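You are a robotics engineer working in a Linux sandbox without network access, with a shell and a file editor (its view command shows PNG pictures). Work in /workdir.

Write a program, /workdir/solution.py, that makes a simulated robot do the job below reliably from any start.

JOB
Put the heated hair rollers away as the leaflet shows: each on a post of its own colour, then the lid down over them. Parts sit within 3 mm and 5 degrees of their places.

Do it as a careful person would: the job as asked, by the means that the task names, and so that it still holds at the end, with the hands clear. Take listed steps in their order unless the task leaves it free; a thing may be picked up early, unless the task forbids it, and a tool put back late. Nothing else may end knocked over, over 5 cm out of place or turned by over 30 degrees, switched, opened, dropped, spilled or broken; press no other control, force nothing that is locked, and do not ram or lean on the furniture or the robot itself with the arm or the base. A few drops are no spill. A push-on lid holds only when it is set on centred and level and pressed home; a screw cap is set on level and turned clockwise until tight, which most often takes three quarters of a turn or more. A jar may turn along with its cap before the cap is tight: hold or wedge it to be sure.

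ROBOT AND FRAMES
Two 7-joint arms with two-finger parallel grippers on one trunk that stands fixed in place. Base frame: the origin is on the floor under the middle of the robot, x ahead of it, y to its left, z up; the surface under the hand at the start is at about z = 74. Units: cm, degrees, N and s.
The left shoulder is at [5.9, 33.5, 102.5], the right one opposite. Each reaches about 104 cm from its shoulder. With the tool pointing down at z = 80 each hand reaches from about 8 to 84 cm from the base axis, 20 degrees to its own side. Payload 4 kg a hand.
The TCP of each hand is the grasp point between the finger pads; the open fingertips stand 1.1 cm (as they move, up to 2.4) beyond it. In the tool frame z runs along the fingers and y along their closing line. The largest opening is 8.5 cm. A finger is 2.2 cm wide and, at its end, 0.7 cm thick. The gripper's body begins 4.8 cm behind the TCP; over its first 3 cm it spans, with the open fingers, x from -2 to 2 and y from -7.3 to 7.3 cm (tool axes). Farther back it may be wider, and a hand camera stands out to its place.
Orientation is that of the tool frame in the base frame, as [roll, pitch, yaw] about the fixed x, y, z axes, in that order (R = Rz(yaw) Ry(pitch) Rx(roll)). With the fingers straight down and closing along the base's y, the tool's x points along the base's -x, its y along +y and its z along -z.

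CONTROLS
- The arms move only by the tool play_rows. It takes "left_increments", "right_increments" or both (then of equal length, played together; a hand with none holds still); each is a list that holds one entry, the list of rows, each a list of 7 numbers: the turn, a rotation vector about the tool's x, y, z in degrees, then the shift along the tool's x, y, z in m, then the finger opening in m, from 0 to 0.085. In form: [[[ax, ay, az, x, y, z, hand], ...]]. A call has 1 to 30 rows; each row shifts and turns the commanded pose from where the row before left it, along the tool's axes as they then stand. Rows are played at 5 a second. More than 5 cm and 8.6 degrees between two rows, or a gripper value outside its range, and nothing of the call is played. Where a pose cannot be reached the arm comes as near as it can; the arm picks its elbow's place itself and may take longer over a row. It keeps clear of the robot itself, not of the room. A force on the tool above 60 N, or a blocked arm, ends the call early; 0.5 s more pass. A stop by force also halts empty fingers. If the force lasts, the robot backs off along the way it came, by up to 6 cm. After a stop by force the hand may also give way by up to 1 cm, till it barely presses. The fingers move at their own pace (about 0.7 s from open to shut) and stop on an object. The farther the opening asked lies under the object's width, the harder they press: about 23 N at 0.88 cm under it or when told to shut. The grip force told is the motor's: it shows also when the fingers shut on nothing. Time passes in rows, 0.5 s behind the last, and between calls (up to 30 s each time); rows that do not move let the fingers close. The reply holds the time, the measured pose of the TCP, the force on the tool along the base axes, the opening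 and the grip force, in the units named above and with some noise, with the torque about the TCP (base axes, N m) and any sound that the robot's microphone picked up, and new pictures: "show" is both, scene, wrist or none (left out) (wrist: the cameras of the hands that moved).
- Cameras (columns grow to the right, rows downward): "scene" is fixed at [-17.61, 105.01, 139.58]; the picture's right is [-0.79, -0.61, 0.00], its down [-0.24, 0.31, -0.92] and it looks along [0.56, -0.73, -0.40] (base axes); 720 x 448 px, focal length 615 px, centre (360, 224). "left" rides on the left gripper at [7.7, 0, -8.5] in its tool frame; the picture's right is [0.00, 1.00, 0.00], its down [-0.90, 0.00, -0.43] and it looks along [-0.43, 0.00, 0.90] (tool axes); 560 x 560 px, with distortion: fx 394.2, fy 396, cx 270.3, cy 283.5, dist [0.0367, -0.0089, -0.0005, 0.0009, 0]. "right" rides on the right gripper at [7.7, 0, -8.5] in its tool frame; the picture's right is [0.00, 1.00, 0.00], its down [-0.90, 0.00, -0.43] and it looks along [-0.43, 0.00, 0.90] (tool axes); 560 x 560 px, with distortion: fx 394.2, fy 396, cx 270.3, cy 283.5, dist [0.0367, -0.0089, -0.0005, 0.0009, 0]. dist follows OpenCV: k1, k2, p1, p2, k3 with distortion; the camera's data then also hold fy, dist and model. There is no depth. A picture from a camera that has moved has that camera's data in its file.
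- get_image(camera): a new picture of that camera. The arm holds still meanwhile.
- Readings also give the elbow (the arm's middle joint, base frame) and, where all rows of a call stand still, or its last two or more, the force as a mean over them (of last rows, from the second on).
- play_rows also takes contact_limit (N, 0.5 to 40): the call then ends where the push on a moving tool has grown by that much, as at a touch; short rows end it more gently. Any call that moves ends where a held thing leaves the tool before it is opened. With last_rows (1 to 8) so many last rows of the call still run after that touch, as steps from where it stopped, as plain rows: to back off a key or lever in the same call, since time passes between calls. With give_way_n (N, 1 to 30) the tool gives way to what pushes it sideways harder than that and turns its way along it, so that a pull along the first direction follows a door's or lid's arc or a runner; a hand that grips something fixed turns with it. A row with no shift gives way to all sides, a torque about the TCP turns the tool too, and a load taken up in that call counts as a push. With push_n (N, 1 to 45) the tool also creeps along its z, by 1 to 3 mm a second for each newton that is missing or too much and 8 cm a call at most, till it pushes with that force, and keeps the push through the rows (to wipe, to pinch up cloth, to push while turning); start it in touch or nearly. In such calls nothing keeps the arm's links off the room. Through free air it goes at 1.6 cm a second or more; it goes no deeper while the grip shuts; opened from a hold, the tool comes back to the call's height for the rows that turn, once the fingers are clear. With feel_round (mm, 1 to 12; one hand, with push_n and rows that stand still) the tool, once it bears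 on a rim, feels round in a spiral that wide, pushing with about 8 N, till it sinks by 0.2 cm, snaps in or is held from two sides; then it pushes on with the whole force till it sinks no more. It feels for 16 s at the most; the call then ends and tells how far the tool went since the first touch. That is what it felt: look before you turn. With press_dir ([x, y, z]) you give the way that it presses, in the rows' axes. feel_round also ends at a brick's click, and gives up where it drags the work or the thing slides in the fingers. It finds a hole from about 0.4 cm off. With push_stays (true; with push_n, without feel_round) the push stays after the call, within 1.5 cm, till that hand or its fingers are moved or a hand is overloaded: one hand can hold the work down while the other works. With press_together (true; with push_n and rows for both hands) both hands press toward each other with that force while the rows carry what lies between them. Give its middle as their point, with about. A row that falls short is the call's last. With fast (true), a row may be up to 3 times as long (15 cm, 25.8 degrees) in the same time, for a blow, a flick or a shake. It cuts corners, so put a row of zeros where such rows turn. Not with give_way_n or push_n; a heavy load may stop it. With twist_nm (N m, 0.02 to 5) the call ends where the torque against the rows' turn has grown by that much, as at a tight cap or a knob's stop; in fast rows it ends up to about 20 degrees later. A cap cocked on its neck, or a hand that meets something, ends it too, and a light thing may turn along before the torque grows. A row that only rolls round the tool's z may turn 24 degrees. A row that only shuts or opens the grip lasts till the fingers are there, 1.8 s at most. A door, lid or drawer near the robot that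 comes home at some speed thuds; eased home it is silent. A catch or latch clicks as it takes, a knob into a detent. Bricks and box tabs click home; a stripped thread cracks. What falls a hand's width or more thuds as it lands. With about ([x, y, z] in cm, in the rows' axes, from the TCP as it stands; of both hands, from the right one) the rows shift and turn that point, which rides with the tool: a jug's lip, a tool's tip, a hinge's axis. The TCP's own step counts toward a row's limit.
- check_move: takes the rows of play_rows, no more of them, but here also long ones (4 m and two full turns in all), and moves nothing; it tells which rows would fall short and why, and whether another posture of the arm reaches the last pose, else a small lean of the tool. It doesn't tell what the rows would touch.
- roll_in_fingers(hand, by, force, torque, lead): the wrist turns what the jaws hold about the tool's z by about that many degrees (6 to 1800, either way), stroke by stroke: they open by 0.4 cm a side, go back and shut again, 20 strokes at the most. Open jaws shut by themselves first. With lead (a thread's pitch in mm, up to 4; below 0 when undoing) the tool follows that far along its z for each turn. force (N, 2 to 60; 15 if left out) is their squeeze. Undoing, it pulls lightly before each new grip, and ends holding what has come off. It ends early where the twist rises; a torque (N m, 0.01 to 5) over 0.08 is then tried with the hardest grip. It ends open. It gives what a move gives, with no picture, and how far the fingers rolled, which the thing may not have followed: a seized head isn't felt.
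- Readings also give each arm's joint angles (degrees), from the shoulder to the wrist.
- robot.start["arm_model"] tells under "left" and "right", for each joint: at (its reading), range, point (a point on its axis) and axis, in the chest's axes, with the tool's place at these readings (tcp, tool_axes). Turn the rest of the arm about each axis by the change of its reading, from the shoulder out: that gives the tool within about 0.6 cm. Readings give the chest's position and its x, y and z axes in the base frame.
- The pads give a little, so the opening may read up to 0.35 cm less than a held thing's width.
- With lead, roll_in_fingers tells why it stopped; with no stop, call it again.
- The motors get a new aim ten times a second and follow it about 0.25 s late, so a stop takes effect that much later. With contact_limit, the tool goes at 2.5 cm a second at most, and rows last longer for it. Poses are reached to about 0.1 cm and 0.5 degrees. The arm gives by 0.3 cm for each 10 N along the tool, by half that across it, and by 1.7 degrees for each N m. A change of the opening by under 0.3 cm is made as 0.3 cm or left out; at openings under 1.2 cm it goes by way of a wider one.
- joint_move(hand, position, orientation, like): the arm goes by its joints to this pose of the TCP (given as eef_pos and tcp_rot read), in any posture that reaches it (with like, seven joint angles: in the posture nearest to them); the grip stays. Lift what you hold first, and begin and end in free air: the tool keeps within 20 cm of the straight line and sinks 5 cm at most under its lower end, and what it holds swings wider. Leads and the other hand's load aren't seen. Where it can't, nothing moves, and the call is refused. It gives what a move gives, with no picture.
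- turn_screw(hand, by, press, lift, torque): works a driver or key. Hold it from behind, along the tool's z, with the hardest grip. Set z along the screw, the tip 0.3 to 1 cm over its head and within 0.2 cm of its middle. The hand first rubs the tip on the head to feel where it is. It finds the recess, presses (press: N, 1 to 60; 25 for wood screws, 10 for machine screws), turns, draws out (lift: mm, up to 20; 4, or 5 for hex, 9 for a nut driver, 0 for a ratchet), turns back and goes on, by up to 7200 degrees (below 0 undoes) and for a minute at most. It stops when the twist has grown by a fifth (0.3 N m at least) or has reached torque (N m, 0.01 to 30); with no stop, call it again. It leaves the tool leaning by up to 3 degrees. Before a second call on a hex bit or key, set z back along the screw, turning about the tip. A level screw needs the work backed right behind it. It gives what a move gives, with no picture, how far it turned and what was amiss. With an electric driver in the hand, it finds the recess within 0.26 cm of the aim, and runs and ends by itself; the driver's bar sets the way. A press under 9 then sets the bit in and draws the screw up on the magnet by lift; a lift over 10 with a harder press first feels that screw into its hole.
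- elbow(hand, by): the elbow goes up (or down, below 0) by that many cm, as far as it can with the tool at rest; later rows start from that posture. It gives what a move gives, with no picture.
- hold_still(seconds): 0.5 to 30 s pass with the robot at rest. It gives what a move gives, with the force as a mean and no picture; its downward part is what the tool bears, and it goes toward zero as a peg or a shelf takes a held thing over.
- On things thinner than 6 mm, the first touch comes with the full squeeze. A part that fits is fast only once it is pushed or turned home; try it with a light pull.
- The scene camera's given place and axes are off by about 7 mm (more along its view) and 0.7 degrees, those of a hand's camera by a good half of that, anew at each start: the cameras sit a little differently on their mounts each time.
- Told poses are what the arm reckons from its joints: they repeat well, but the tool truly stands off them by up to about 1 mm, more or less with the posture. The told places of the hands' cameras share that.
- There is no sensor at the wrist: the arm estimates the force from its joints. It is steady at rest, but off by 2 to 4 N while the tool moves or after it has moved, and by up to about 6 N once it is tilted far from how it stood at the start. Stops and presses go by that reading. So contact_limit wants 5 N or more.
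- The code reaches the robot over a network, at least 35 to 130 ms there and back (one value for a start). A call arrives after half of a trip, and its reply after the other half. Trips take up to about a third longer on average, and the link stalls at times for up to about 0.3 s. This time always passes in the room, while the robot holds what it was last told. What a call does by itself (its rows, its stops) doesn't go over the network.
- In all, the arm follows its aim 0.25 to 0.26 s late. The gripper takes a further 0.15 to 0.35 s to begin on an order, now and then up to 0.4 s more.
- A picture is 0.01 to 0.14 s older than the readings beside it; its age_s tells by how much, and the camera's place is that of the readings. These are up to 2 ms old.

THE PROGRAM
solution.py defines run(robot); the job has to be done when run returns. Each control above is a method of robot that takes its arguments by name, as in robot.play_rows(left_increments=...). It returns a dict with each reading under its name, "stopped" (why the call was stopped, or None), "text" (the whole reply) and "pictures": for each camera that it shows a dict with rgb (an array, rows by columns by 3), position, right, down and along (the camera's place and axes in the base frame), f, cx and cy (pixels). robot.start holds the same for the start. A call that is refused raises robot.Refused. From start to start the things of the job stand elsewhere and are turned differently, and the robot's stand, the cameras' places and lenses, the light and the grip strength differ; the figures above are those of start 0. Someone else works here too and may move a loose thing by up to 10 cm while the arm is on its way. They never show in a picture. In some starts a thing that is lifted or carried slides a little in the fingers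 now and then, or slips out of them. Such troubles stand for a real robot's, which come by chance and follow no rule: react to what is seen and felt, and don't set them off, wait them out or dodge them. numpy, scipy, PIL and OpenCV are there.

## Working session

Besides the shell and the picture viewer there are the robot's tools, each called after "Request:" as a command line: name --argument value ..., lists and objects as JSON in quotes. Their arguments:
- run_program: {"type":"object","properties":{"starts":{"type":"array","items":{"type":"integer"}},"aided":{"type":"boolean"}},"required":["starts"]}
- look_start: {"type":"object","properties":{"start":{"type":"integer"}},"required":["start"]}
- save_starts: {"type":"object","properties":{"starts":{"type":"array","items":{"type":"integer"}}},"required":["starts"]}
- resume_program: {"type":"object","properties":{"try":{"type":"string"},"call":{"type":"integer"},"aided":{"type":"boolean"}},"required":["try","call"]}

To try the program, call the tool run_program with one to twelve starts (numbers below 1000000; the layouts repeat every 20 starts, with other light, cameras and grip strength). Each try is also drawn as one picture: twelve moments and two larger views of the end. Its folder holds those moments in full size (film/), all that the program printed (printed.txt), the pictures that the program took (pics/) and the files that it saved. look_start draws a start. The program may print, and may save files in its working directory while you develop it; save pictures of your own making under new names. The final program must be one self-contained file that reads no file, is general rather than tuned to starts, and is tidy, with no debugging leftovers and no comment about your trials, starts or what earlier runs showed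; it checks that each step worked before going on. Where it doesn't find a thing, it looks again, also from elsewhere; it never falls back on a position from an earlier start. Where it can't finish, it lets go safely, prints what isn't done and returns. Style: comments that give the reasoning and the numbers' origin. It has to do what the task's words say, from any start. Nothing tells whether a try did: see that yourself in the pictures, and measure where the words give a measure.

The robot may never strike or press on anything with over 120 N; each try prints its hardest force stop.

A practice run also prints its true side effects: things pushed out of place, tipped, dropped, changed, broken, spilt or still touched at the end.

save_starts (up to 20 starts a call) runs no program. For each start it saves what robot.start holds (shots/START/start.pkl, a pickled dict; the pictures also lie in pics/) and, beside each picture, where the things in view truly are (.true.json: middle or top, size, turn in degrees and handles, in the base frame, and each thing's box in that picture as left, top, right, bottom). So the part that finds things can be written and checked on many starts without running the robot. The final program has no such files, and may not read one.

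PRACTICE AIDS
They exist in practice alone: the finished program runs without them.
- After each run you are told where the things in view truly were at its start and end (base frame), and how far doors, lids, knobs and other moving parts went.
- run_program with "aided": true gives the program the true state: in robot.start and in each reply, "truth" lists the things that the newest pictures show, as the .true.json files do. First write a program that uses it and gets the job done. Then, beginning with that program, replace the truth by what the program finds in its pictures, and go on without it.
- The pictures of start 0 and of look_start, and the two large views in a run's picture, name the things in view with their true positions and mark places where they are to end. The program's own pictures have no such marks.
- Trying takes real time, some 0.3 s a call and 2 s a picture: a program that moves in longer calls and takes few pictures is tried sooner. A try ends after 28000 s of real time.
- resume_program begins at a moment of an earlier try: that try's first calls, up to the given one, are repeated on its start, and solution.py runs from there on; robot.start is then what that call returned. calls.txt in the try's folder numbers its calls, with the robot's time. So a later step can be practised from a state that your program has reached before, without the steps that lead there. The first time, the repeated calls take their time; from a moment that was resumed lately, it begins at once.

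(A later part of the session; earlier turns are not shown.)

```bash
cd /workdir; wc -l src/*.py dev/*.py; cat src/a_head.py src/b_geometry.py
```

```text
    40 src/a_head.py
   150 src/b_geometry.py
   103 src/c_arm.py
   125 src/d_world.py
   317 src/e_finding.py
   170 src/e_vision.py
   215 src/f_hand.py
   114 src/g_plan.py
   125 dev/aided_job.py
    57 dev/arm.py
   127 dev/base.py
    18 dev/c1.py
     7 dev/c2.py
    10 dev/cams.py
     8 dev/f1.py
    14 dev/f2.py
    25 dev/f3.py
    24 dev/f4.py
    19 dev/f5.py
    77 dev/fake.py
    25 dev/g1.py
    24 dev/g10.py
    19 dev/g11.py
    10 dev/g12.py
    22 dev/g2.py
    23 dev/g3.py
     8 dev/g3b.py
    27 dev/g4.py
    18 dev/g5.py
    18 dev/g6.py
    35 dev/g7.py
    24 dev/g8.py
     9 dev/g9.py
    11 dev/grid.py
    29 dev/kin.py
    36 dev/lab.py
    11 dev/mont.py
    21 dev/ortho.py
    10 dev/s2.py
     9 dev/sh.py
     9 dev/sh2.py
    12 dev/summ.py
    12 dev/t1.py
    13 dev/t2.py
    20 dev/t3.py
    53 dev/t4.py
    17 dev/t5.py
    19 dev/t6.py
    20 dev/t7.py
    40 dev/t8.py
    10 dev/t9.py
    59 dev/v1.py
  2418 total
"""Puts the heated hair rollers away in the leaflet's order: purple, pink, teal, then the lid.

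Everything is found with the two hand cameras, by fitting the known shapes to the edges in the
pictures. Each thing is measured again just before it is gripped, and once more in the fingers
just before it is set down, so a thing that has been moved or has slid is followed.
Lengths are in cm, angles in degrees, forces in N, places in the base frame.
"""
from collections import namedtuple
from functools import lru_cache
from itertools import islice

import cv2
import numpy as np
from scipy.spatial.transform import Rotation

# Sizes of the things, triangulated from close pictures; boxes are given as x, y, z.
TABLE = 74.0                            # the working height that the task gives
TABLE_FRONT, TABLE_BACK = 42.0, 39.0    # from the board's middle to the table's front edge and to the back wall
SIDE_WALL, SIDE_WALL_FRONT = 58.5, 33.0  # from the board's middle to the wall on the right and to its front end
BOARD = np.array([33.0, 70.0, 1.0])
LEAFLET_WIDTH, LEAFLET_LENGTH, LEAFLET_LEAN, LEAFLET_GAP = 42.3, 29.9, 29.5, 2.0
HEATER = np.array([17.2, 24.4, 4.2])    # x points from the teal row to the purple one
DECK = np.array([16.0, 23.1])           # the dark plate that carries the posts; the lid fits round it
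LEDGE = 3.4                             # height of the white rim that the lid rests on
POST = 4.6
LENGTH, DOT = 6.2, 0.4                  # of every roller; radius of the white dot on its closed end
RIM, WAIST = 0.6, 0.08                  # length of the rim at each end, and how much thinner the roller is between
LID = np.array([16.8, 23.8, 8.2])
HANDLE = np.array([1.55, 7.0, 2.4])
CLEAR = TABLE + 13.0                    # 1.4 cm over the tallest thing, the lid's handle

# In the leaflet's order. row is the x of the posts in the heater's frame, pitch their spacing.
Kind = namedtuple("Kind", "name radius post_radius row pitch count")
KINDS = (Kind("purple", 1.90, 0.9, 4.92, 5.525, 4),
         Kind("pink", 1.50, 0.7, -0.51, 5.525, 4),
         Kind("teal", 1.15, 0.5, -5.43, 4.42, 5))


class Mishap(Exception):
    """A step did not work; the hand is made free and the job is planned anew."""


# ---------------------------------------------------------------- geometry

X, Y, Z = np.eye(3)
DOWN = np.diag([-1.0, 1.0, -1.0])       # the tool pointing down and closing along y


def norm(v):
    return np.linalg.norm(v, axis=-1)


def unit(v):
    return v / np.maximum(norm(v), 1e-9)[..., None]


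def wrap(degrees, period=360):
    return (degrees + period / 2) % period - period / 2


def heading(v):
    return np.degrees(np.arctan2(v[..., 1], v[..., 0]))


def angle(a, b):
    return np.degrees(np.arctan2(norm(np.cross(a, b)), (a * b).sum(-1)))


def turns(axis, degrees):
    """Rotation matrices about a unit axis, for one angle or an array of them."""
    a = np.radians(np.asarray(degrees, float))[..., None, None]
    k = np.cross(np.eye(3), axis)
    return np.eye(3) + np.sin(a) * k + (1 - np.cos(a)) * (k @ k)


def swing(a, b, share=1.0):
    """The shortest turn from direction a to direction b, or a share of it."""
    return turns(unit(np.cross(a, b)), share * angle(a, b))


def circle(count):
    """Points on the unit circle in the xy plane."""
    return turns(Z, np.arange(count) * 360 / count) @ X


def grid(*axes):
    return np.stack(np.meshgrid(*axes, indexing="ij"), -1).reshape(-1, len(axes))


class Pose:
    """Places p with axes R (in columns), one or an array. a @ b chains them, a(points) maps points."""

    def __init__(self, p=(0.0, 0.0, 0.0), R=np.eye(3)):
        shape = np.broadcast_shapes(np.shape(p)[:-1], np.shape(R)[:-2])
        self.p = np.broadcast_to(np.asarray(p, float), shape + (3,))
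        self.R = np.broadcast_to(R, shape + (3, 3))
        self.x, self.y, self.z = self.R[..., 0], self.R[..., 1], self.R[..., 2]

    def __matmul__(self, other):
        return Pose(self.p + (self.R @ other.p[..., None])[..., 0], self.R @ other.R)

    def __call__(self, points):
        return points @ self.R.swapaxes(-1, -2) + (self.p if self.p.ndim == 1 else self.p[..., None, :])

    def __add__(self, shift):
        return Pose(self.p + shift, self.R)

    def __getitem__(self, index):
        return Pose(self.p[index], self.R[index])

    def __len__(self):
        return len(self.p)

    def __bool__(self):
        return self.p.size > 0

    def inverse(self):
        return Pose(-(self.p[..., None, :] @ self.R)[..., 0, :], self.R.swapaxes(-1, -2))

    def raised_to(self, z):
        return self + np.maximum(0.0, z - self.p[..., 2:]) * Z


def join(*poses):
    return Pose(np.vstack([a.p.reshape(-1, 3) for a in poses]), np.vstack([a.R.reshape(-1, 3, 3) for a in poses]))


def nudge(six):
    """The small motion made of a shift and a rotation vector."""
    return Pose(six[:3], Rotation.from_rotvec(six[3:], degrees=True).as_matrix())


def line(a, b, long_way=False, step=3.5):
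    """Poses from a (left out) to b, within the limits of a row (5 cm, 8.6 degrees). The tool's z
    swings the short way while the tool rolls about it, so it never leans more than at the ends."""
    rest = (swing(a.z, b.z) @ a.R).T @ b.R
    roll = heading(rest[:, 0])
    roll -= long_way * np.copysign(360, roll)
    count = int(max(norm(b.p - a.p) / step, np.hypot(roll, angle(a.z, b.z)) / 7)) + 1
    share = np.arange(1, count + 1) / count
    return Pose(a.p + share[:, None] * (b.p - a.p), swing(a.z, b.z, share) @ a.R @ turns(Z, share * roll))


class Solid:
    """A box or, if round, a cylinder about its z axis; the pose is that of its middle."""

    def __init__(self, pose, size, round=False):
        self.pose, self.half, self.round = pose, np.asarray(size, float) / 2, round

    def moved(self, frame):
        return Solid(frame @ self.pose, 2 * self.half, self.round)

    def grown(self, by):
        return Solid(self.pose, 2 * (self.half + by), self.round)

    def distance(self, points):
        """From the surface; below 0 inside."""
        q = np.abs((points - self.pose.p) @ self.pose.R)
        if self.round:
            gaps = np.hypot(q[..., 0], q[..., 1]) - self.half[0], q[..., 2] - self.half[2]
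        else:
            gaps = np.moveaxis(q - self.half, -1, 0)
        return np.sqrt(sum(np.maximum(g, 0) ** 2 for g in gaps)) + np.minimum(np.max(gaps, 0), 0)

    def hides(self, eye, points, grow=0.0):
        """Whether the sight line from eye to each point passes through the solid grown by so much."""
        o, d, half = (eye - self.pose.p) @ self.pose.R, (points - eye) @ self.pose.R + 1e-9, self.half + grow
        ends = np.stack([(-half - o) / d, (half - o) / d])
        enter, leave = ends.min(0).max(-1), ends.max(0).min(-1)
        hit = (enter < leave) & (leave > 0) & (enter < 1)
        if self.round:
            nearest = np.clip(-(d[..., :2] @ o[:2]) / (d[..., :2] ** 2).sum(-1), enter, np.minimum(leave, 1))
            hit &= norm(o[:2] + nearest[..., None] * d[..., :2]) < half[0]
        return hit

    def skin(self, spacing):
        """Points on the surface."""
        axes = [np.linspace(-h, h, int(2 * h / spacing) + 2) for h in self.half]
        if self.round:
            return self.pose((circle(12) * self.half[0] + axes[2][:, None, None] * Z).reshape(-1, 3))
        points = grid(*axes)
        return self.pose(points[(np.abs(points) > self.half - 1e-6).any(1)])


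def box(low, high, frame=Pose()):
    return Solid(frame @ Pose(np.add(low, high) / 2), np.abs(np.subtract(high, low)))


def rod(a, b, radius):
    return Solid(Pose((a + b) / 2, swing(Z, b - a)), (2 * radius, 2 * radius, norm(b - a)), round=True)
```

```bash
cd /workdir; cat src/c_arm.py src/d_world.py
```

```text
# ---------------------------------------------------------------- the robot's shape and joints

def finger_tip(opening):
    """How far the fingertips stand beyond the TCP: the fingers swing back as they open."""
    return np.interp(opening, [2.3, 3.8, 5.0, 6.5, 8.5], [2.4, 2.3, 2.1, 1.8, 1.15])


def jaw_boxes(opening):
    """What the hand's own camera sees of it, in the tool frame: (box, gap to keep from other things).
    The sizes are the task's, filled in from pictures that one hand took of the other."""
    inner, tip = opening / 2, finger_tip(opening)
    parts = [(box((-2, -7.4, -9.5), (2, 7.4, -4.6)), 0.8)]
    for side in (-1, 1):
        parts += [(box((-1.1, side * inner, tip - 0.65), (1.1, side * (inner + 0.7), tip)), 0.15),
                  (box((-1.1, side * inner, tip - 3.9), (1.1, side * (inner + 1.35), tip - 0.65)), 0.15),
                  (box((-1.4, side * inner, tip - 7.0), (1.4, side * (inner + 3.3), tip - 3.9)), 0.4)]
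    return parts


@lru_cache(maxsize=None)
def hand_points(opening):
    """Points on the whole hand in the tool frame, and the gap that each is to keep."""
    parts = jaw_boxes(opening) + [(rod(-18 * Z, -7 * Z, 3.9), 1.0),                    # body
                                  (box((-5.6, -1.8, -13), (-3, 1.8, -8)), 1.0),        # plug
                                  (box((3.5, -2.5, -12.5), (10, 2.5, -7.5)), 1.2),     # camera
                                  (box((3.5, -5.5, -18), (9, 5.5, -15)), 1.5)]         # wrist module
    skins = [solid.skin(0.5 + 1.8 * gap) for solid, gap in parts]
    return np.vstack(skins), np.concatenate([np.full(len(s), gap) for s, (_, gap) in zip(skins, parts)])


class Arm:
    """Kinematics from robot.start["arm_model"]; q holds one posture in each row."""

    def __init__(self, start, name):
        model = start["arm_model"][name]
        self.points = np.add(model["point"], start["chest position"])
        self.axes = unit(np.array(model["axis"]))
        self.tool = Pose(np.add(model["tcp"], start["chest position"]), np.array(model["tool_axes"]).T)
        self.low, self.high = np.array(model["range"]).T
        # Kept as it is with all joints at 0, where the arm stands straight up.
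        points, axes, tool = self.forward(-np.array([model["at"]]))
        self.points, self.axes, self.tool = points[0], axes[0], tool[0]
        self.shoulder = np.append(self.points[0, :2], self.points[1, 2])
        self.upper, self.fore, self.hand = np.diff([*self.points[[1, 3, 5], 2], self.tool.p[2]])

    def forward(self, q):
        """The joints' places and axes, and the tool's pose."""
        R, shift = np.broadcast_to(np.eye(3), (len(q), 3, 3)), np.zeros((len(q), 3))
        points, axes = [], []
        for point, axis, degrees in zip(self.points, self.axes, q.T):
            points.append(R @ point + shift)
            axes.append(R @ axis)
            R = R @ turns(axis, degrees)
            shift = points[-1] - R @ point
        return np.stack(points, 1), np.stack(axes, 1), Pose(shift, R) @ self.tool

    def stretch(self, tool):
        """The distance from shoulder to wrist, as a share of the straight arm's."""
        return norm(tool.p - self.hand * tool.z - self.shoulder) / (self.upper + self.fore)

    def follow(self, q, tool):
        """The least change of the joints that brings the tool there, which is how rows move the arm.
        Lengths count in units of 30 cm, about the hand's, so that they weigh like radians."""
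        for _ in range(2):
            points, axes, now = self.forward(q)
            J = np.concatenate([np.cross(axes, now.p[:, None] - points) / 30, axes], 2)
            error = np.hstack([(tool.p - now.p) / 30, Rotation.from_matrix(tool.R @ now.R.swapaxes(1, 2)).as_rotvec()])
            q = q + np.degrees(J @ np.linalg.solve(J.swapaxes(1, 2) @ J + 1e-4 * np.eye(6), error[..., None]))[..., 0]
        return q

    def rough_postures(self, tool, swivel, bend):
        """Postures, good to 2 degrees, with the elbow swung by swivel off its highest place and the
        wrist bent the way of bend's sign. Tool poses or swivels may come as arrays."""
        span = tool.p - self.hand * tool.z - self.shoulder
        length, n = norm(span)[..., None], unit(span)
        along = np.clip((length ** 2 + self.upper ** 2 - self.fore ** 2) / (2 * length), -self.upper, self.upper)
        up, swivel = unit(Z - n[..., 2:] * n), np.radians(swivel)[..., None]
        upper = along * n + np.sqrt(self.upper ** 2 - along ** 2) * (np.cos(swivel) * up + np.sin(swivel) * np.cross(up, n))
        q1, q2 = heading(upper), angle(upper, Z)
        A = turns(Z, q1) @ turns(Y, q2)
        fore = np.einsum("nji,nj->ni", A, span - upper)
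        q3, q4 = heading(fore), angle(fore, Z)
        W = (A @ turns(Z, q3) @ turns(Y, q4)).swapaxes(1, 2) @ tool.R @ self.tool.R.T
        q5, q6, q7 = heading(W[..., 2]), angle(W[..., 2], Z), 180 - heading(W[:, 2])
        q = np.stack([q1, q2, q3, q4, q5, q6, q7], 1) * np.round(self.axes[:, 1] + self.axes[:, 2])
        return wrap(np.where(q[:, [5]] * bend < 0, q * [1, 1, 1, 1, 1, -1, 1] + [0, 0, 0, 0, 180, 0, 180], q))

    def postures(self, tool):
        """Postures for one tool pose: the elbow up to 60 degrees off its highest place, the wrist bent either way."""
        if not 0.33 < self.stretch(tool) < 0.99:
            return np.zeros((0, 7))
        return self.follow(np.vstack([self.rough_postures(tool, np.arange(-60, 61, 15), bend) for bend in (1, -1)]), tool)

    def freedom(self, q):
        """Degrees left to the nearest joint limit; the elbow's limit is the nearly straight arm."""
        return np.minimum(q - self.low, self.high - q).min(-1)

    def links(self, q):
        """Shoulder, elbow, wrist and the back of the gripper."""
        points, _, tool = self.forward(q)
        return points[:, 1], points[:, 3], points[:, 5], tool.p - 18 * tool.z


# ---------------------------------------------------------------- what stands where

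SURE = 0.7      # evidence from which on a roller's closed end counts as known; one clear sight of an end gives 1


class Roller:
    """Its pose is that of its middle, with z toward the closed end."""

    def __init__(self, kind, pose):
        self.kind, self.pose = kind, pose
        self.end_proof = 0.0        # evidence that z does point to the closed end

    def solid(self):
        return Solid(self.pose, (2 * self.kind.radius, 2 * self.kind.radius, LENGTH), round=True)

    def upright(self):
        return self.pose.z[2] > 0.7


class Post:
    """place is the foot of the post in the heater's frame."""

    def __init__(self, kind, index):
        self.kind, self.filled = kind, False
        self.place = np.array([kind.row, (index - (kind.count - 1) / 2) * kind.pitch, HEATER[2]])

    def seat(self, heater):
        return heater @ Pose(self.place + LENGTH / 2 * Z)

    def solid(self, heater):
        if self.filled:
            return Roller(self.kind, self.seat(heater)).solid()
        return rod(heater(self.place), heater(self.place + POST * Z), self.kind.post_radius)


def lying(direction):
    """The axes of a roller on its side whose closed end points that way (degrees); x is up."""
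    return turns(Z, direction) @ np.array([Z, -Y, X]).T


def block(size, frame):
    """A box that stands on the frame's origin."""
    return Solid(frame @ Pose(size[2] / 2 * Z), size)


def lid_solids(lid):
    return [block(LID, lid), block(HANDLE, lid @ Pose(LID[2] * Z))]


class World:
    """Board, heater and lid are given by the middle of their undersides, the leaflet by its span in y."""

    def __init__(self):
        self.board = self.leaflet = self.heater = self.lid = None
        self.posts = [Post(kind, i) for kind in KINDS for i in range(kind.count)]
        self.loose = []

    def free_posts(self, kind):
        return [post for post in self.posts if post.kind is kind and not post.filled]

    def off_board(self, points):
        """How far outside the board's outline, below 0 on it."""
        return (np.abs(points - self.board.p) - BOARD / 2)[..., :2].max(-1)

    def surface(self, points, margin=0.0):
        return TABLE + BOARD[2] * (self.off_board(points) < margin)

    def leaflet_foot(self):
        """The leaflet leans back along this frame's z."""
        return Pose((self.board.p[0] + BOARD[0] / 2 + LEAFLET_GAP, 0, TABLE), turns(Y, LEAFLET_LEAN))

    def leaflet_solid(self, depth):
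        return box((0, self.leaflet[0], 0), (depth, self.leaflet[1], LEAFLET_LENGTH), self.leaflet_foot())

    def furniture(self):
        """The board has its fixed place on the table, so it also tells where the walls are."""
        x, y, _ = self.board.p
        return [box((x - TABLE_FRONT, -200, 0), (200, 200, TABLE)), block(BOARD, self.board), self.leaflet_solid(20),
                box((x + TABLE_BACK, -200, 0), (200, 200, 250)),
                box((x - SIDE_WALL_FRONT, -200, 0), (200, y - SIDE_WALL, 250))]

    def heater_solids(self, heater):
        return [block(HEATER, heater)] + [post.solid(heater) for post in self.posts]

    def things(self, but=None):
        """All that is known to stand on the table, but for one roller, the heater or the lid."""
        solids = [roller.solid() for roller in self.loose if roller is not but]
        if self.heater and self.heater is not but:
            solids += self.heater_solids(self.heater)
        if self.lid and self.lid is not but:
            solids += lid_solids(self.lid)
        return solids

    def crowding(self, tools, opening, but=None):
        """A cost for each tool pose that grows as the hand nears things; endless where a gap is not kept."""
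        points, gaps = hand_points(opening)
        points = tools(points)
        owner, index = np.nonzero(points[..., 2] < CLEAR + 1)
        low, cost = points[owner, index], np.zeros(len(tools))
        slacks = [(solid.distance(points) / gaps).min(1) for solid in self.furniture()]
        for solid in self.things(but):
            near = np.abs(low - solid.pose.p).max(1) < norm(solid.half) + 1.5
            slacks.append(np.full(len(tools), np.inf))
            np.minimum.at(slacks[-1], owner[near], solid.distance(low[near]) / gaps[index[near]])
        for slack in slacks:
            cost += np.where(slack < 1, np.inf, 8 * np.maximum(0, 1 / np.maximum(slack, 1) - 1 / 8))
        return cost

    def free_spots(self, shoulder):
        """Bare, flat places in easy reach of that shoulder, the best first and at least 7 cm apart."""
        x, y, _ = self.board.p
        spots = grid(np.arange(x - TABLE_FRONT + 14, x + 12, 1.5), np.arange(y - 42, y + 42, 1.5), [0.0])
        spots[:, 2] = self.surface(spots)
        room = np.min([solid.distance(spots + 3 * Z) for solid in self.things()], 0)
        reach = norm((spots - shoulder)[:, :2])
        # 4.5 cm keep a lying roller off the board's edge and leave the fingers room round it.
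        good = (np.abs(self.off_board(spots)) > 4.5) & (room > 4.5) & (36 < reach) & (reach < 66)
        merit = np.minimum(room, 9) - np.abs(spots[:, 1] - y + 8) / 12 - np.abs(spots[:, 0] - x + 20) / 10
        chosen = []
        for spot in spots[good][np.argsort(-merit[good])]:
            if all(norm(spot - other) > 7 for other in chosen):
                chosen.append(spot)
        return np.reshape(chosen, (-1, 3))
```

```bash
cd /workdir; cat src/e_vision.py
```

```text
# ---------------------------------------------------------------- pictures

# Hue (the direction of (ln R/G, ln B/G) as seen from grey), half its spread, and the saturations
# between which a pixel comes to count. From colour histograms; the lid's tint stays under 0.3.
COLOURS = {"purple": (63, 20, 0.28, 0.42), "pink": (19, 22, 0.20, 0.32), "teal": (180, 22, 0.25, 0.42),
           "wood": (-53, 20, 0.15, 0.25), "green": (-125, 25, 0.10, 0.17)}
GREEN = np.array([-0.135, -0.19])       # the board's (ln R/G, ln B/G) in white light

# A convex piece of a thing. Its colour ends at its outline; with sign -1 it is a hole in that colour.
# waist narrows a roller between its rims.
Part = namedtuple("Part", "corners colour sign waist", defaults=[1, 1.0])
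Edges = namedtuple("Edges", "view points normals pixels")
Fit = namedtuple("Fit", "pose matched quality")     # outline points that lie on an edge; their share of those in sight


def ramp(value, low, high):
    return np.clip((value - low) / (high - low), 0, 1)


def sample(image, pixels):
    """The image between its pixels; 0 outside it."""
    flat = pixels.reshape(-1, 2).astype(np.float32)
    rows = np.resize(flat, (len(flat) // 256 + 1, 256, 2))      # remap takes no list of over 32767
    values = cv2.remap(image, rows, None, cv2.INTER_LINEAR).reshape(-1, *image.shape[2:])
    return values[:len(flat)].reshape(pixels.shape[:-1] + image.shape[2:])


class View:
    """A picture from a hand's camera, sorted into the known colours."""

    def __init__(self, picture, hand):
        self.hand, self.tool, self.picture = hand, hand.pose, picture
        self.told = Pose(picture["position"], np.array([picture[axis] for axis in ("right", "down", "along")]).T)
        self.jaws = [solid.moved(self.tool) for solid, _ in jaw_boxes(hand.width)]
        self.robot = self.jaws + hand.other.body(hand.other.q)
        self.load = [solid.moved(self.tool) for solid in hand.load]
        self.rgb = cv2.GaussianBlur(picture["rgb"].astype(np.float32), (0, 0), 0.8)
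        self.bright = self.rgb.max(2)
        chroma = np.log((self.rgb[..., ::2] + 4) / (self.rgb[..., 1:2] + 4))    # the 4 calms the noise in the dark
        red, blue = chroma[..., 0], chroma[..., 1]
        # Each camera has its own cast. It is read off the board, the one thing that is greenish under any of them.
        greenish = (-0.25 < red) & (red < 0.12) & (blue < -0.12) & (red + blue < -0.15) & (self.bright > 60)
        if greenish.sum() > hand.green_seen:
            hand.green_seen, hand.cast = greenish.sum(), np.median(chroma[greenish], 0) - GREEN
        chroma = (chroma - hand.cast).astype(np.float32)
        hue, self.saturation = heading(chroma), norm(chroma)
        self.like = {name: ramp(np.abs(wrap(hue - middle)), spread + 5, spread - 5) * ramp(self.saturation, low, high)
                     * ramp(self.bright, 14, 26) for name, (middle, spread, low, high) in COLOURS.items()}
        self.like["bare"] = self.like["wood"] + self.like["green"]
        # A dot is paler than what is round it, by a fifth even through the lid; that much counts as a step of 1.
        self.like["pale"] = 5 * np.log((self.rgb.min(2) + 4) / 260)

    def camera(self):
        return self.told @ self.hand.mount

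    def pixels(self, points, camera=None):
        local = (camera or self.camera()).inverse()(points)
        depth = np.maximum(local[..., 2], 0.5)
        # Clipped well outside the picture, where the lens model would fold back.
        x, y = np.clip(local[..., 0] / depth, -1.5, 1.5), np.clip(local[..., 1] / depth, -1.5, 1.5)
        k1, k2, p1, p2, k3 = self.picture["dist"]
        r2 = x * x + y * y
        gain = 1 + r2 * (k1 + r2 * (k2 + r2 * k3)) + 2 * p1 * y + 2 * p2 * x
        return np.stack([self.picture["cx"] + self.picture["f"] * (x * gain + p2 * r2),
                         self.picture["cy"] + self.picture["fy"] * (y * gain + p1 * r2)], -1) - 0.5    # from a pixel's middle

    def scale(self, point):
        """Pixels to the cm there."""
        return self.picture["f"] / norm(point - self.camera().p)

    def at(self, image, points):
        return sample(image, self.pixels(points))

    def sees(self, points, blockers=()):
        """Which points are in the picture and not behind the robot or one of the blockers.
        They are raised a little for this, so that a blocker does not hide what lies on it."""
        pixels, eye = self.pixels(points), self.camera().p
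        seen = ((pixels > 6) & (pixels < np.array(self.bright.shape[::-1]) - 7)).all(-1)
        for solid in self.robot + list(blockers):
            if seen.any():
                seen[seen] = ~solid.hides(eye, points[seen] + 0.2 * Z, 0.1)
        return seen

    def share(self, colour, points, blockers):
        """How much of the points is in sight, and how much of that has the colour."""
        seen = self.sees(points, blockers)
        return seen.mean(), self.at(self.like[colour], points)[seen].sum() / max(seen.sum(), 1)

    def without(self, solids):
        """An image that is 1, but 0 on the fingers, on the solids and 4 pixels round them."""
        image = np.ones_like(self.bright)
        for solid in self.jaws + solids:
            pixels = self.pixels(solid.skin(2.0))
            pixels = pixels[(np.abs(pixels - len(image) / 2) < len(image)).all(1)]
            if len(pixels):
                hull = cv2.convexHull(np.round(pixels).astype(np.int32))
                cv2.polylines(cv2.fillConvexPoly(image, hull, 0), [hull], True, 0, 8)
        return image

    def outline(self, pose, part):
        """Points about 5 pixels apart on the outline of a part, in its own frame, and the outward normals."""
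        pixels = self.pixels(pose(part.corners))
        first = cv2.convexHull(pixels.astype(np.float32), returnPoints=False)[:, 0]
        second = np.roll(first, -1)
        marks = np.append(0, np.cumsum(norm(pixels[second] - pixels[first])))
        count = int(np.clip(marks[-1] / 5, 12, 300))
        share, index = np.modf(np.interp((np.arange(count) + 0.5) / count * marks[-1], marks, np.arange(len(marks))))
        first, second = (ends[index.astype(int) % len(ends)] for ends in (first, second))
        points = part.corners[first] + share[:, None] * (part.corners[second] - part.corners[first])
        points[np.abs(points[:, 2]) < LENGTH / 2 - RIM, :2] *= part.waist
        return points, unit(pixels[second] - pixels[first])[:, ::-1] * [1, -1]

    def edges(self, pose, parts, blockers, reach):
        """Along each normal of the parts' outlines, the strongest edge within reach (pixels) at which the
        colour changes the right way. Also how many outline points are in sight and could show one."""
        found, in_sight = [], 0
        offsets = np.arange(-reach - 2.5, reach + 2.6, 0.5)
        middle = offsets[5:-5]
        for part in parts:
            points, normals = self.outline(pose, part)
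            seen = self.sees(pose(points), blockers)
            points, normals = points[seen], normals[seen]
            pixels = self.pixels(pose(points))
            lines = pixels[:, None] + offsets[:, None] * normals[:, None]
            like, rgb = sample(self.like[part.colour], lines), sample(self.rgb, lines)
            drop = part.sign * (like[:, :-10] - like[:, 10:])
            slope = norm(rgb[:, 7:-3] - rgb[:, 3:-7])
            best = (slope * ramp(drop, 0.2, 0.7) / (1 + (middle / reach) ** 2)).argmax(1)
            rows = np.arange(len(best))
            peak = np.maximum(slope - 0.6 * slope[rows, best, None], 0) * (np.abs(middle - middle[best, None]) < 2.1)
            shift = peak @ middle / (peak.sum(1) + 1e-6)
            good = drop[rows, best] > 0.4
            found.append((points[good], normals[good], (pixels + shift[:, None] * normals)[good]))
            in_sight += np.where(good | (like.min(1, initial=1) < 0.5), 1, 0.3).sum()
        return Edges(self, *map(np.vstack, zip(*found))), in_sight


def misfit(edges, pose, mount):
    """In pixels, across the outline."""
    pixels = edges.view.pixels(pose(edges.points), edges.view.told @ mount)
    return ((pixels - edges.pixels) * edges.normals).sum(1)


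def solve(residuals, x, sigma, weight, scale):
    """A robust least-squares step from x, for unknowns that are 0 give or take sigma.
    Residuals well over scale (pixels) belong to other edges and lose their say."""
    sigma, r = np.asarray(sigma, float), residuals(x)
    J = np.stack([(residuals(x + 0.01 * step) - r) / 0.01 for step in np.diag(sigma)], 1)
    now, change = x / np.maximum(sigma, 1e-9), np.zeros(len(x))
    for width in scale * np.array([4, 2.5, 1.5, 1, 1, 1]):
        w = weight / (1 + ((r + J @ change) / width) ** 2)
        change = -np.linalg.solve(J.T @ (w[:, None] * J) + np.eye(len(x)), J.T @ (w * r) + now)
    return x + change * sigma


def fit(view, parts, pose, sigma, blockers=()):
    """Moves a thing until its parts' outlines lie on the picture's edges, which are first sought within 0.6 cm.
    sigma tells how far it may be off the given pose: along its own three axes, then about them."""
    x, mount = np.zeros(6), view.hand.mount
    reach = np.clip(0.6 * view.scale(pose(parts[0].corners.mean(0))), 6, 16)
    for within in (reach, (reach + 3) / 2, 3):
        edges, in_sight = view.edges(pose @ nudge(x), parts, blockers, within)
        if len(edges.points) < 8:
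            return Fit(pose, 0, 0.0)
        # Neighbouring points err alike: together they count as 20 measurements that are good to half a pixel.
        x = solve(lambda x: misfit(edges, pose @ nudge(x), mount), x, sigma, 80 / len(edges.points), within / 4)
    matched = (np.abs(misfit(edges, pose @ nudge(x), mount)) < 1.3).sum()
    return Fit(pose @ nudge(x), matched, matched / in_sight)
```

```bash
cd /workdir; cat src/e_finding.py
```

```text
# ---------------------------------------------------------------- finding the board, the heater and the lid

STEP = 0.5
XS, YS = np.arange(20, 105, STEP), np.arange(-60, 85, STEP)     # all that the arms reach of the table
AREA = grid(XS, YS, [0.0]).reshape(len(XS), len(YS), 3)
DECK_POINTS = grid(np.linspace(-7, 7, 5), np.linspace(-10.5, 10.5, 7), [HEATER[2]])
LID_POINTS = grid(np.linspace(-7.5, 7.5, 6), np.linspace(-11, 11, 8), [LID[2]])
HANDLE_POINTS = grid([-0.5, 0, 0.5], np.linspace(-3, 3, 13), [LID[2] + HANDLE[2]])


def disc(centre, radius, count=48):
    return centre + radius * circle(count)


def heater_parts(world):
    """The coloured ring at the foot of each free post and the white dot on each seated roller."""
    return [Part(disc(post.place + LENGTH * Z, DOT), "pale") if post.filled
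            else Part(disc(post.place, post.kind.radius), post.kind.name) for post in world.posts]


def rounded(solid, radius):
    ball = radius * unit(grid(*[[-1, -0.4, 0, 0.4, 1]] * 3))
    return (solid.grown(-radius).skin(np.inf)[:, None] + ball).reshape(-1, 3)


def lid_parts():
    """The handle, and the clear box, which tints the bare table behind it; both have rounded edges."""
    shell, handle = lid_solids(Pose())
    return [Part(rounded(handle, 0.35), "purple"), Part(rounded(shell, 0.5), "bare", -1)]


def see_room(world, views):
    """The board is where a box of its size covers the most green and the least wood. The leaflet is
    the stretch behind it where the lowest 8 cm show no wood. False if the pictures leave that open."""
    def votes(points, image):
        total = sum(view.at(image(view.like), points) * view.sees(points) for view in views)
        return np.clip(total, -1, 1).astype(np.float32)

    green = votes(AREA + (TABLE + BOARD[2]) * Z, lambda like: like["green"] - like["wood"])
    cover = cv2.blur(green, (int(BOARD[1] / STEP) + 1, int(BOARD[0] / STEP) + 1), borderType=cv2.BORDER_CONSTANT)
    best = AREA[cover > cover.max() - 0.003]
    if cover.max() < 0.3 or np.ptp(best, axis=0).max() > 3:
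        return False
    world.board = Pose(best.mean(0) + TABLE * Z)
    paper = votes(world.leaflet_foot()(grid([0.0], YS, np.arange(1.0, 9))), lambda like: 1 - 2 * like["wood"])
    cover = np.convolve(paper.reshape(len(YS), -1).mean(1), np.ones(int(LEAFLET_WIDTH / STEP) + 1), "same")
    best = YS[cover > cover.max() - 0.4]
    world.leaflet = best.min() - LEAFLET_WIDTH / 2, best.max() + LEAFLET_WIDTH / 2
    return True


def best_match(view, patches, known):
    """The level pose on the board at which flat patches (colour, weight, points) agree best with what the
    picture shows outside the known solids, and the score: the weighted sum of the patches' mean colours."""
    height, fresh, bins = TABLE + BOARD[2], view.without(known), STEP * np.arange(-30.5, 31)
    maps = [weight / len(points) * view.at(view.like[colour] * fresh, AREA + (height + points[0, 2]) * Z)
            for colour, weight, points in patches]
    best, pose = -np.inf, None
    for R in turns(Z, np.arange(0, 360, 4)):
        kernels = (np.histogram2d(*(points @ R.T).T[:2], [bins, bins])[0] for _, _, points in patches)
        score = sum(cv2.filter2D(image, -1, kernel, borderType=cv2.BORDER_CONSTANT) for image, kernel in zip(maps, kernels))
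        if score.max() > best:
            best, pose = score.max(), Pose(AREA.reshape(-1, 3)[score.argmax()] + height * Z, R)
    return pose, best


def search_heater(world, view):
    """Each row of posts shows its colour, on the deck or on top of the seated rollers; the deck is not bare."""
    patches = [("bare", -1.0, DECK_POINTS)]
    for kind in KINDS:
        for filled in (False, True):
            rings = [disc(post.place + filled * LENGTH * Z, 0.7 * kind.radius, 8)
                     for post in world.posts if post.kind is kind and post.filled == filled]
            if rings:
                patches.append((kind.name, len(rings) / len(world.posts), np.vstack(rings)))
    pose, score = best_match(view, patches, view.load + [world.leaflet_solid(0.1)])
    return pose if score > 0.25 else None


def search_lid(world, view):
    """A narrow purple bar with no bare table for a lid's size round it."""
    beside = np.vstack([HANDLE_POINTS[::3] + shift * X for shift in (-1.6, 2.6)])
    patches = [("purple", 1.0, HANDLE_POINTS), ("purple", -0.6, beside), ("bare", -2.0, LID_POINTS)]
    pose, score = best_match(view, patches, view.load + world.things(world.lid) + [world.leaflet_solid(0.1)])
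    return pose if score > 0.55 else None


def levelled(world, pose):
    return Pose(np.append(pose.p[:2], world.surface(pose.p, 2.0)), turns(Z, heading(pose.x)))


def fit_resting(view, parts, resting, pose, sigma, blockers):
    """One picture tells distance poorly, so a thing is taken to rest flat on what is under it. It is left
    free to be higher, lower or tilted only from within 30 cm, and where that fits clearly better."""
    flat = fit(view, parts, resting, sigma, blockers)
    if flat.quality < 0.85 and norm(pose.p - view.camera().p) < 30:
        free = fit(view, parts, pose, [0.7, 0.7, 0.7, 8, 8, sigma[5]], blockers)
        if free.quality > flat.quality + 0.12:
            return free
    return flat


def measure_heater(world, view, pose, sigma=(0.7, 0.7, 0.15, 0.3, 0.3, 3)):
    """The little play in height and tilt takes up the arm's own error, so that a roller
    in the fingers and a post stand right toward each other when both come from one picture."""
    if pose:
        sunk = pose + -0.5 * Z      # or the seated rollers would hide their own dots when the fit comes out low
        blockers = view.load + [post.solid(sunk) for post in world.posts] + [roller.solid() for roller in world.loose]
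        found = fit(view, heater_parts(world), levelled(world, pose), sigma, blockers)
        if found.quality > 0.6 and found.matched > 35:
            return found.pose
    return None


def measure_lid(world, view, pose):
    if pose:
        blockers = view.load + world.things(world.lid)
        found = fit_resting(view, lid_parts(), levelled(world, pose), pose, [0.7, 0.7, 0.1, 0.2, 0.2, 4], blockers)
        handle = fit(view, lid_parts()[:1], found.pose, [0.1, 0.1, 0.1, 0, 0, 0.5], blockers)
        if min(found.quality, handle.quality) > 0.55 and handle.matched > 14:
            return found.pose
    return None


def follow_large(world, view, pose, points, measure, search):
    """Where the heater or the lid is now, or None if it is not where it was; also whether this picture showed it."""
    in_sight, bare = view.share("bare", pose(points), view.load) if pose else (0, 0)
    gone = in_sight > 0.15 and bare > 0.25
    found = None if gone else measure(world, view, pose)
    if not found and (gone or not pose or in_sight > 0.5):
        found = measure(world, view, search(world, view))
    return found or (None if gone else pose), bool(found)


def calibrate(world, views):
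    """Each camera sits a little off its told place. Finds the two mounts with which all these pictures put the
    heater in one place, level on the board. Returns the largest disagreement that is left."""
    corners, sightings = DECK_POINTS[[0, 6, -7, -1]], []
    for view in views:
        sigma = (1, 1, 1, 1, 1, 3)
        pose = measure_heater(world, view, world.heater, sigma) or measure_heater(world, view, search_heater(world, view), sigma)
        if pose:
            sightings.append((view, view.camera().inverse()(pose(corners))))
    hands = list(dict.fromkeys(view.hand for view, _ in sightings))
    first = levelled(world, world.heater)

    def mounts(x):
        return {hand: nudge(six) for hand, six in zip(hands, x[6:].reshape(-1, 6))}

    def residuals(x):
        true, mount = (first @ nudge(x[:6]))(corners), mounts(x)
        return np.concatenate([((view.told @ mount[view.hand])(seen) - true).ravel() for view, seen in sightings])

    # The task gives about 0.4 cm, more along the view, and 0.4 degrees; the arm itself is good to 0.1 cm.
    sigma = [2, 2, 0, 0, 0, 3] + [0.3, 0.3, 0.7, 0.3, 0.3, 0.4] * len(hands)
    x = np.zeros(len(sigma))
    for _ in range(2):
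        x = solve(residuals, x, sigma, 1 / 0.1 ** 2, 0.15)
    world.heater = first @ nudge(x[:6])
    for hand, mount in mounts(x).items():
        hand.mount = mount
    return np.abs(residuals(x)).max(), [view for view, _ in sightings]


# ---------------------------------------------------------------- finding the rollers

def roller_parts(view, roller):
    """The edges are bevelled by 0.06 cm. The dot counts only where it is known to face the camera."""
    body = np.vstack([disc(end * (LENGTH / 2 - 0.06 + bevel) * Z, roller.kind.radius - bevel)
                      for end in (-1, 1) for bevel in (0, 0.06)])
    parts = [Part(body, roller.kind.name, 1, 1 - WAIST / roller.kind.radius), Part(disc(LENGTH / 2 * Z, DOT), "pale")]
    facing = unit(view.camera().p - roller.pose(LENGTH / 2 * Z)) @ roller.pose.z
    return parts if facing > 0.35 and (roller.upright() or roller.end_proof > SURE) else parts[:1]


def end_evidence(view, roller, blockers):
    """Above 0 where z points to the closed end: that has a white dot, the other a dark bore. An end
    counts in full where the dot's radius, foreshortened, spans 3 pixels."""
    evidence = 0.0
    for end in (1, -1):
        centre = roller.pose(end * LENGTH / 2 * Z)
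        facing = end * unit(view.camera().p - centre) @ roller.pose.z
        points = roller.pose(np.vstack([disc(end * LENGTH / 2 * Z, r, 8) for r in (0.15, 0.8 * roller.kind.radius)]))
        if facing > 0.15 and view.sees(points[:8], blockers).all():
            middle, round_it = np.median(view.at(view.like["pale"], points).reshape(2, 8), 1)
            evidence += end * np.clip((middle - round_it) / 1.5, -1, 1) * min(1, facing * DOT * view.scale(centre) / 3)
    return evidence


def support(world, kind, points):
    """The height that a roller would rest at: on the table, the board or the heater's deck.
    Nearer to the board than its radius it cannot be down on the table."""
    surface = world.surface(points, 0.8 * kind.radius)
    if not world.heater:
        return surface
    over_deck = (np.abs(world.heater.inverse()(points * [1, 1, 0] + world.heater.p[2] * Z)) < HEATER / 2)[..., :2].all(-1)
    return np.where(over_deck, world.heater.p[2] + HEATER[2], surface)


def blockers_of(world, view, roller):
    return view.load + world.things(roller) + [block(BOARD, world.board), world.leaflet_solid(0.1)]


def measure_roller(world, view, roller):
    """The roller as this picture shows it near its given pose, or None; and the quality of the fit."""
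    pose, blockers = roller.pose, blockers_of(world, view, roller)
    foot = np.append(pose.p[:2], support(world, roller.kind, pose.p))
    if roller.upright():
        resting, sigma = Pose(foot + LENGTH / 2 * Z), [0.7, 0.7, 0.05, 0.1, 0.1, 0]
    else:
        resting, sigma = Pose(foot + roller.kind.radius * Z, lying(heading(pose.z))), [0.05, 0.7, 0.7, 12, 0.1, 0]
    found = fit_resting(view, roller_parts(view, roller), resting, pose, sigma, blockers)
    seen = Roller(roller.kind, found.pose)
    evidence = end_evidence(view, seen, blockers)
    # A good part of its girth must lie on edges, and a standing one must show its dot if its top is in sight.
    enough = found.matched > 0.4 * (LENGTH + 2 * roller.kind.radius) * 2 * view.scale(pose.p) / 5
    if found.quality < 0.6 or not enough or seen.upright() and evidence and evidence < 0.3:
        return None, 0.0
    seen.end_proof = roller.end_proof + evidence
    if seen.end_proof < 0:
        seen.pose, seen.end_proof = seen.pose @ Pose(R=turns(X, 180)), -seen.end_proof
    return seen, found.quality + 0.3 * seen.upright() * evidence    # but for the dot, one lying along the sight line looks alike


def coverage(view, image, kind, poses):
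    """How well a roller at each pose fills a patch of the image: it should be inside, and a larger one should not."""
    inner, outer = (view.at(image, poses(Roller(kind, Pose()).solid().grown(by).skin(1.5))) for by in (-0.3, 0.7))
    return inner.mean(1) - 0.5 * np.maximum(outer, 0).mean(1)


def search_rollers(world, view, kind):
    """Adds the rollers that account for patches of this colour which nothing known accounts for."""
    known = view.load + [roller.solid() for roller in world.loose] + (lid_solids(world.lid) if world.lid else [])
    if world.heater:
        known += [post.solid(world.heater) for post in world.posts]
        known += [Solid(world.heater @ Pose(post.place), [2 * kind.radius] * 2 + [0], True) for post in world.free_posts(kind)]
    fresh = view.like[kind.name] * view.without(known)
    patches = cv2.dilate(cv2.erode(fresh, np.ones((4, 4))), np.ones((9, 9)))     # drops thin fringes, closes dots
    feet = AREA.reshape(-1, 3) + support(world, kind, AREA).reshape(-1, 1) * Z
    middles = [feet + height * Z for height in (LENGTH / 2, kind.radius)]
    middles = [points[view.at(patches, points) > 0.5] for points in middles]
    obstacles = world.things() + world.furniture()[2:]
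    middles = [points[np.min([solid.distance(points) for solid in obstacles], 0) > 0.7 * kind.radius] for points in middles]
    guesses = [Pose(middles[0]), join(Pose(middles[1][:, None], lying(np.arange(0, 180, 15))))]
    for _ in range(kind.count + 5):
        scores = [coverage(view, fresh - 1.5 * view.like["bare"], kind, poses) if poses else np.zeros(0) for poses in guesses]
        top = max(score.max(initial=0) for score in scores)
        if top < 0.25:
            break
        # The best guess, standing or lying, and the best of the other sort for the same patch.
        leader = join(*guesses)[np.concatenate(scores).argmax()]
        same = [norm(view.pixels(poses.p) - view.pixels(leader.p)) < 1.5 * view.scale(leader.p) for poses in guesses]
        tried = [measure_roller(world, view, Roller(kind, poses[near][score[near].argmax()]))
                 for poses, score, near in zip(guesses, scores, same) if near.any()]
        roller = max(tried, key=lambda pair: pair[1])[0]
        guesses = [poses[~near] for poses, near in zip(guesses, same)]
        if (roller and view.sees(roller.solid().grown(1.0).skin(1.5)).mean() > 0.8
                and min(solid.distance(roller.pose.p) for solid in world.things() + obstacles) > 0.6 * kind.radius):
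            world.loose.append(roller)
            fresh *= view.without([roller.solid()])


def see_rollers(world, view):
    """Measures the known rollers that are in sight, drops those that are gone and adds new ones. Returns those seen."""
    seen, doubted = [], []
    for roller in sorted(world.loose, key=lambda roller: -view.scale(roller.pose.p)):
        in_sight, coloured = view.share(roller.kind.name, roller.solid().grown(-0.4).skin(1.5), blockers_of(world, view, roller))
        now = measure_roller(world, view, roller)[0] if in_sight > 0.4 else None
        if now:
            roller.pose, roller.end_proof = now.pose, now.end_proof
            seen.append(roller)
        elif in_sight > 0.4:
            world.loose.remove(roller)
            doubted += [roller] * bool(coloured > 0.7)
    count = len(world.loose)
    for kind in KINDS:
        search_rollers(world, view, kind)
    seen += world.loose[count:]
    # One that has its colour but no clear outline here is kept, unless a new one takes its place.
    world.loose += [old for old in doubted if all(new.solid().distance(old.pose.p) > 0.5 for new in seen)]
    return seen


def observe(world, view):
    """Brings the world up to date with a picture; returns what it showed: rollers, "heater" and "lid"."""
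    world.heater, heater = follow_large(world, view, world.heater, DECK_POINTS, measure_heater, search_heater)
    world.lid, lid = follow_large(world, view, world.lid, LID_POINTS, measure_lid, search_lid)
    return see_rollers(world, view) + ["heater"] * heater + ["lid"] * lid


# ---------------------------------------------------------------- what is in the fingers

def measure_held(view, expected, parts, score):
    """Flat pads fix a thing sideways; between them it may have slid or swung. Takes and returns its pose in the
    tool frame, with y along the closing line. score rates rough guesses, of which the best are then fitted."""
    x, z, swung = grid(np.arange(-2, 2.1, 0.25), np.arange(-2, 2.6, 0.25), np.arange(-28, 29, 4)).T
    guesses = view.tool @ Pose(x[:, None] * X + z[:, None] * Z, turns(Y, swung)) @ expected
    ranked = np.argsort(np.hypot(x, z) / 50 + np.abs(swung) / 500 - score(guesses))
    starts = [view.tool @ expected] + [guesses[i] for i in ranked[[0, 3, 10, 30]]]
    best = max((fit(view, parts, pose, [0.5, 0.1, 0.5, 0.5, 5, 0.5]) for pose in starts), key=lambda found: found.matched * found.quality)
    return view.tool.inverse() @ best.pose if best.quality > 0.55 and best.matched > 30 else None


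def measure_held_roller(view, kind, expected):
    roller = Roller(kind, view.tool @ expected)
    roller.end_proof = 1.0
    image = view.like[kind.name] * view.without([]) - view.like["bare"]
    return measure_held(view, expected, roller_parts(view, roller), lambda poses: coverage(view, image, kind, poses))


def measure_held_lid(view, expected):
    handle, image = lid_solids(Pose())[1], view.like["purple"] * view.without([])
    inner, outer = (handle.grown(by).skin(1.0) for by in (-0.2, 0.5))
    return measure_held(view, expected, lid_parts(),
                        lambda poses: view.at(image, poses(inner)).mean(1) - 0.5 * view.at(image, poses(outer)).mean(1))
```

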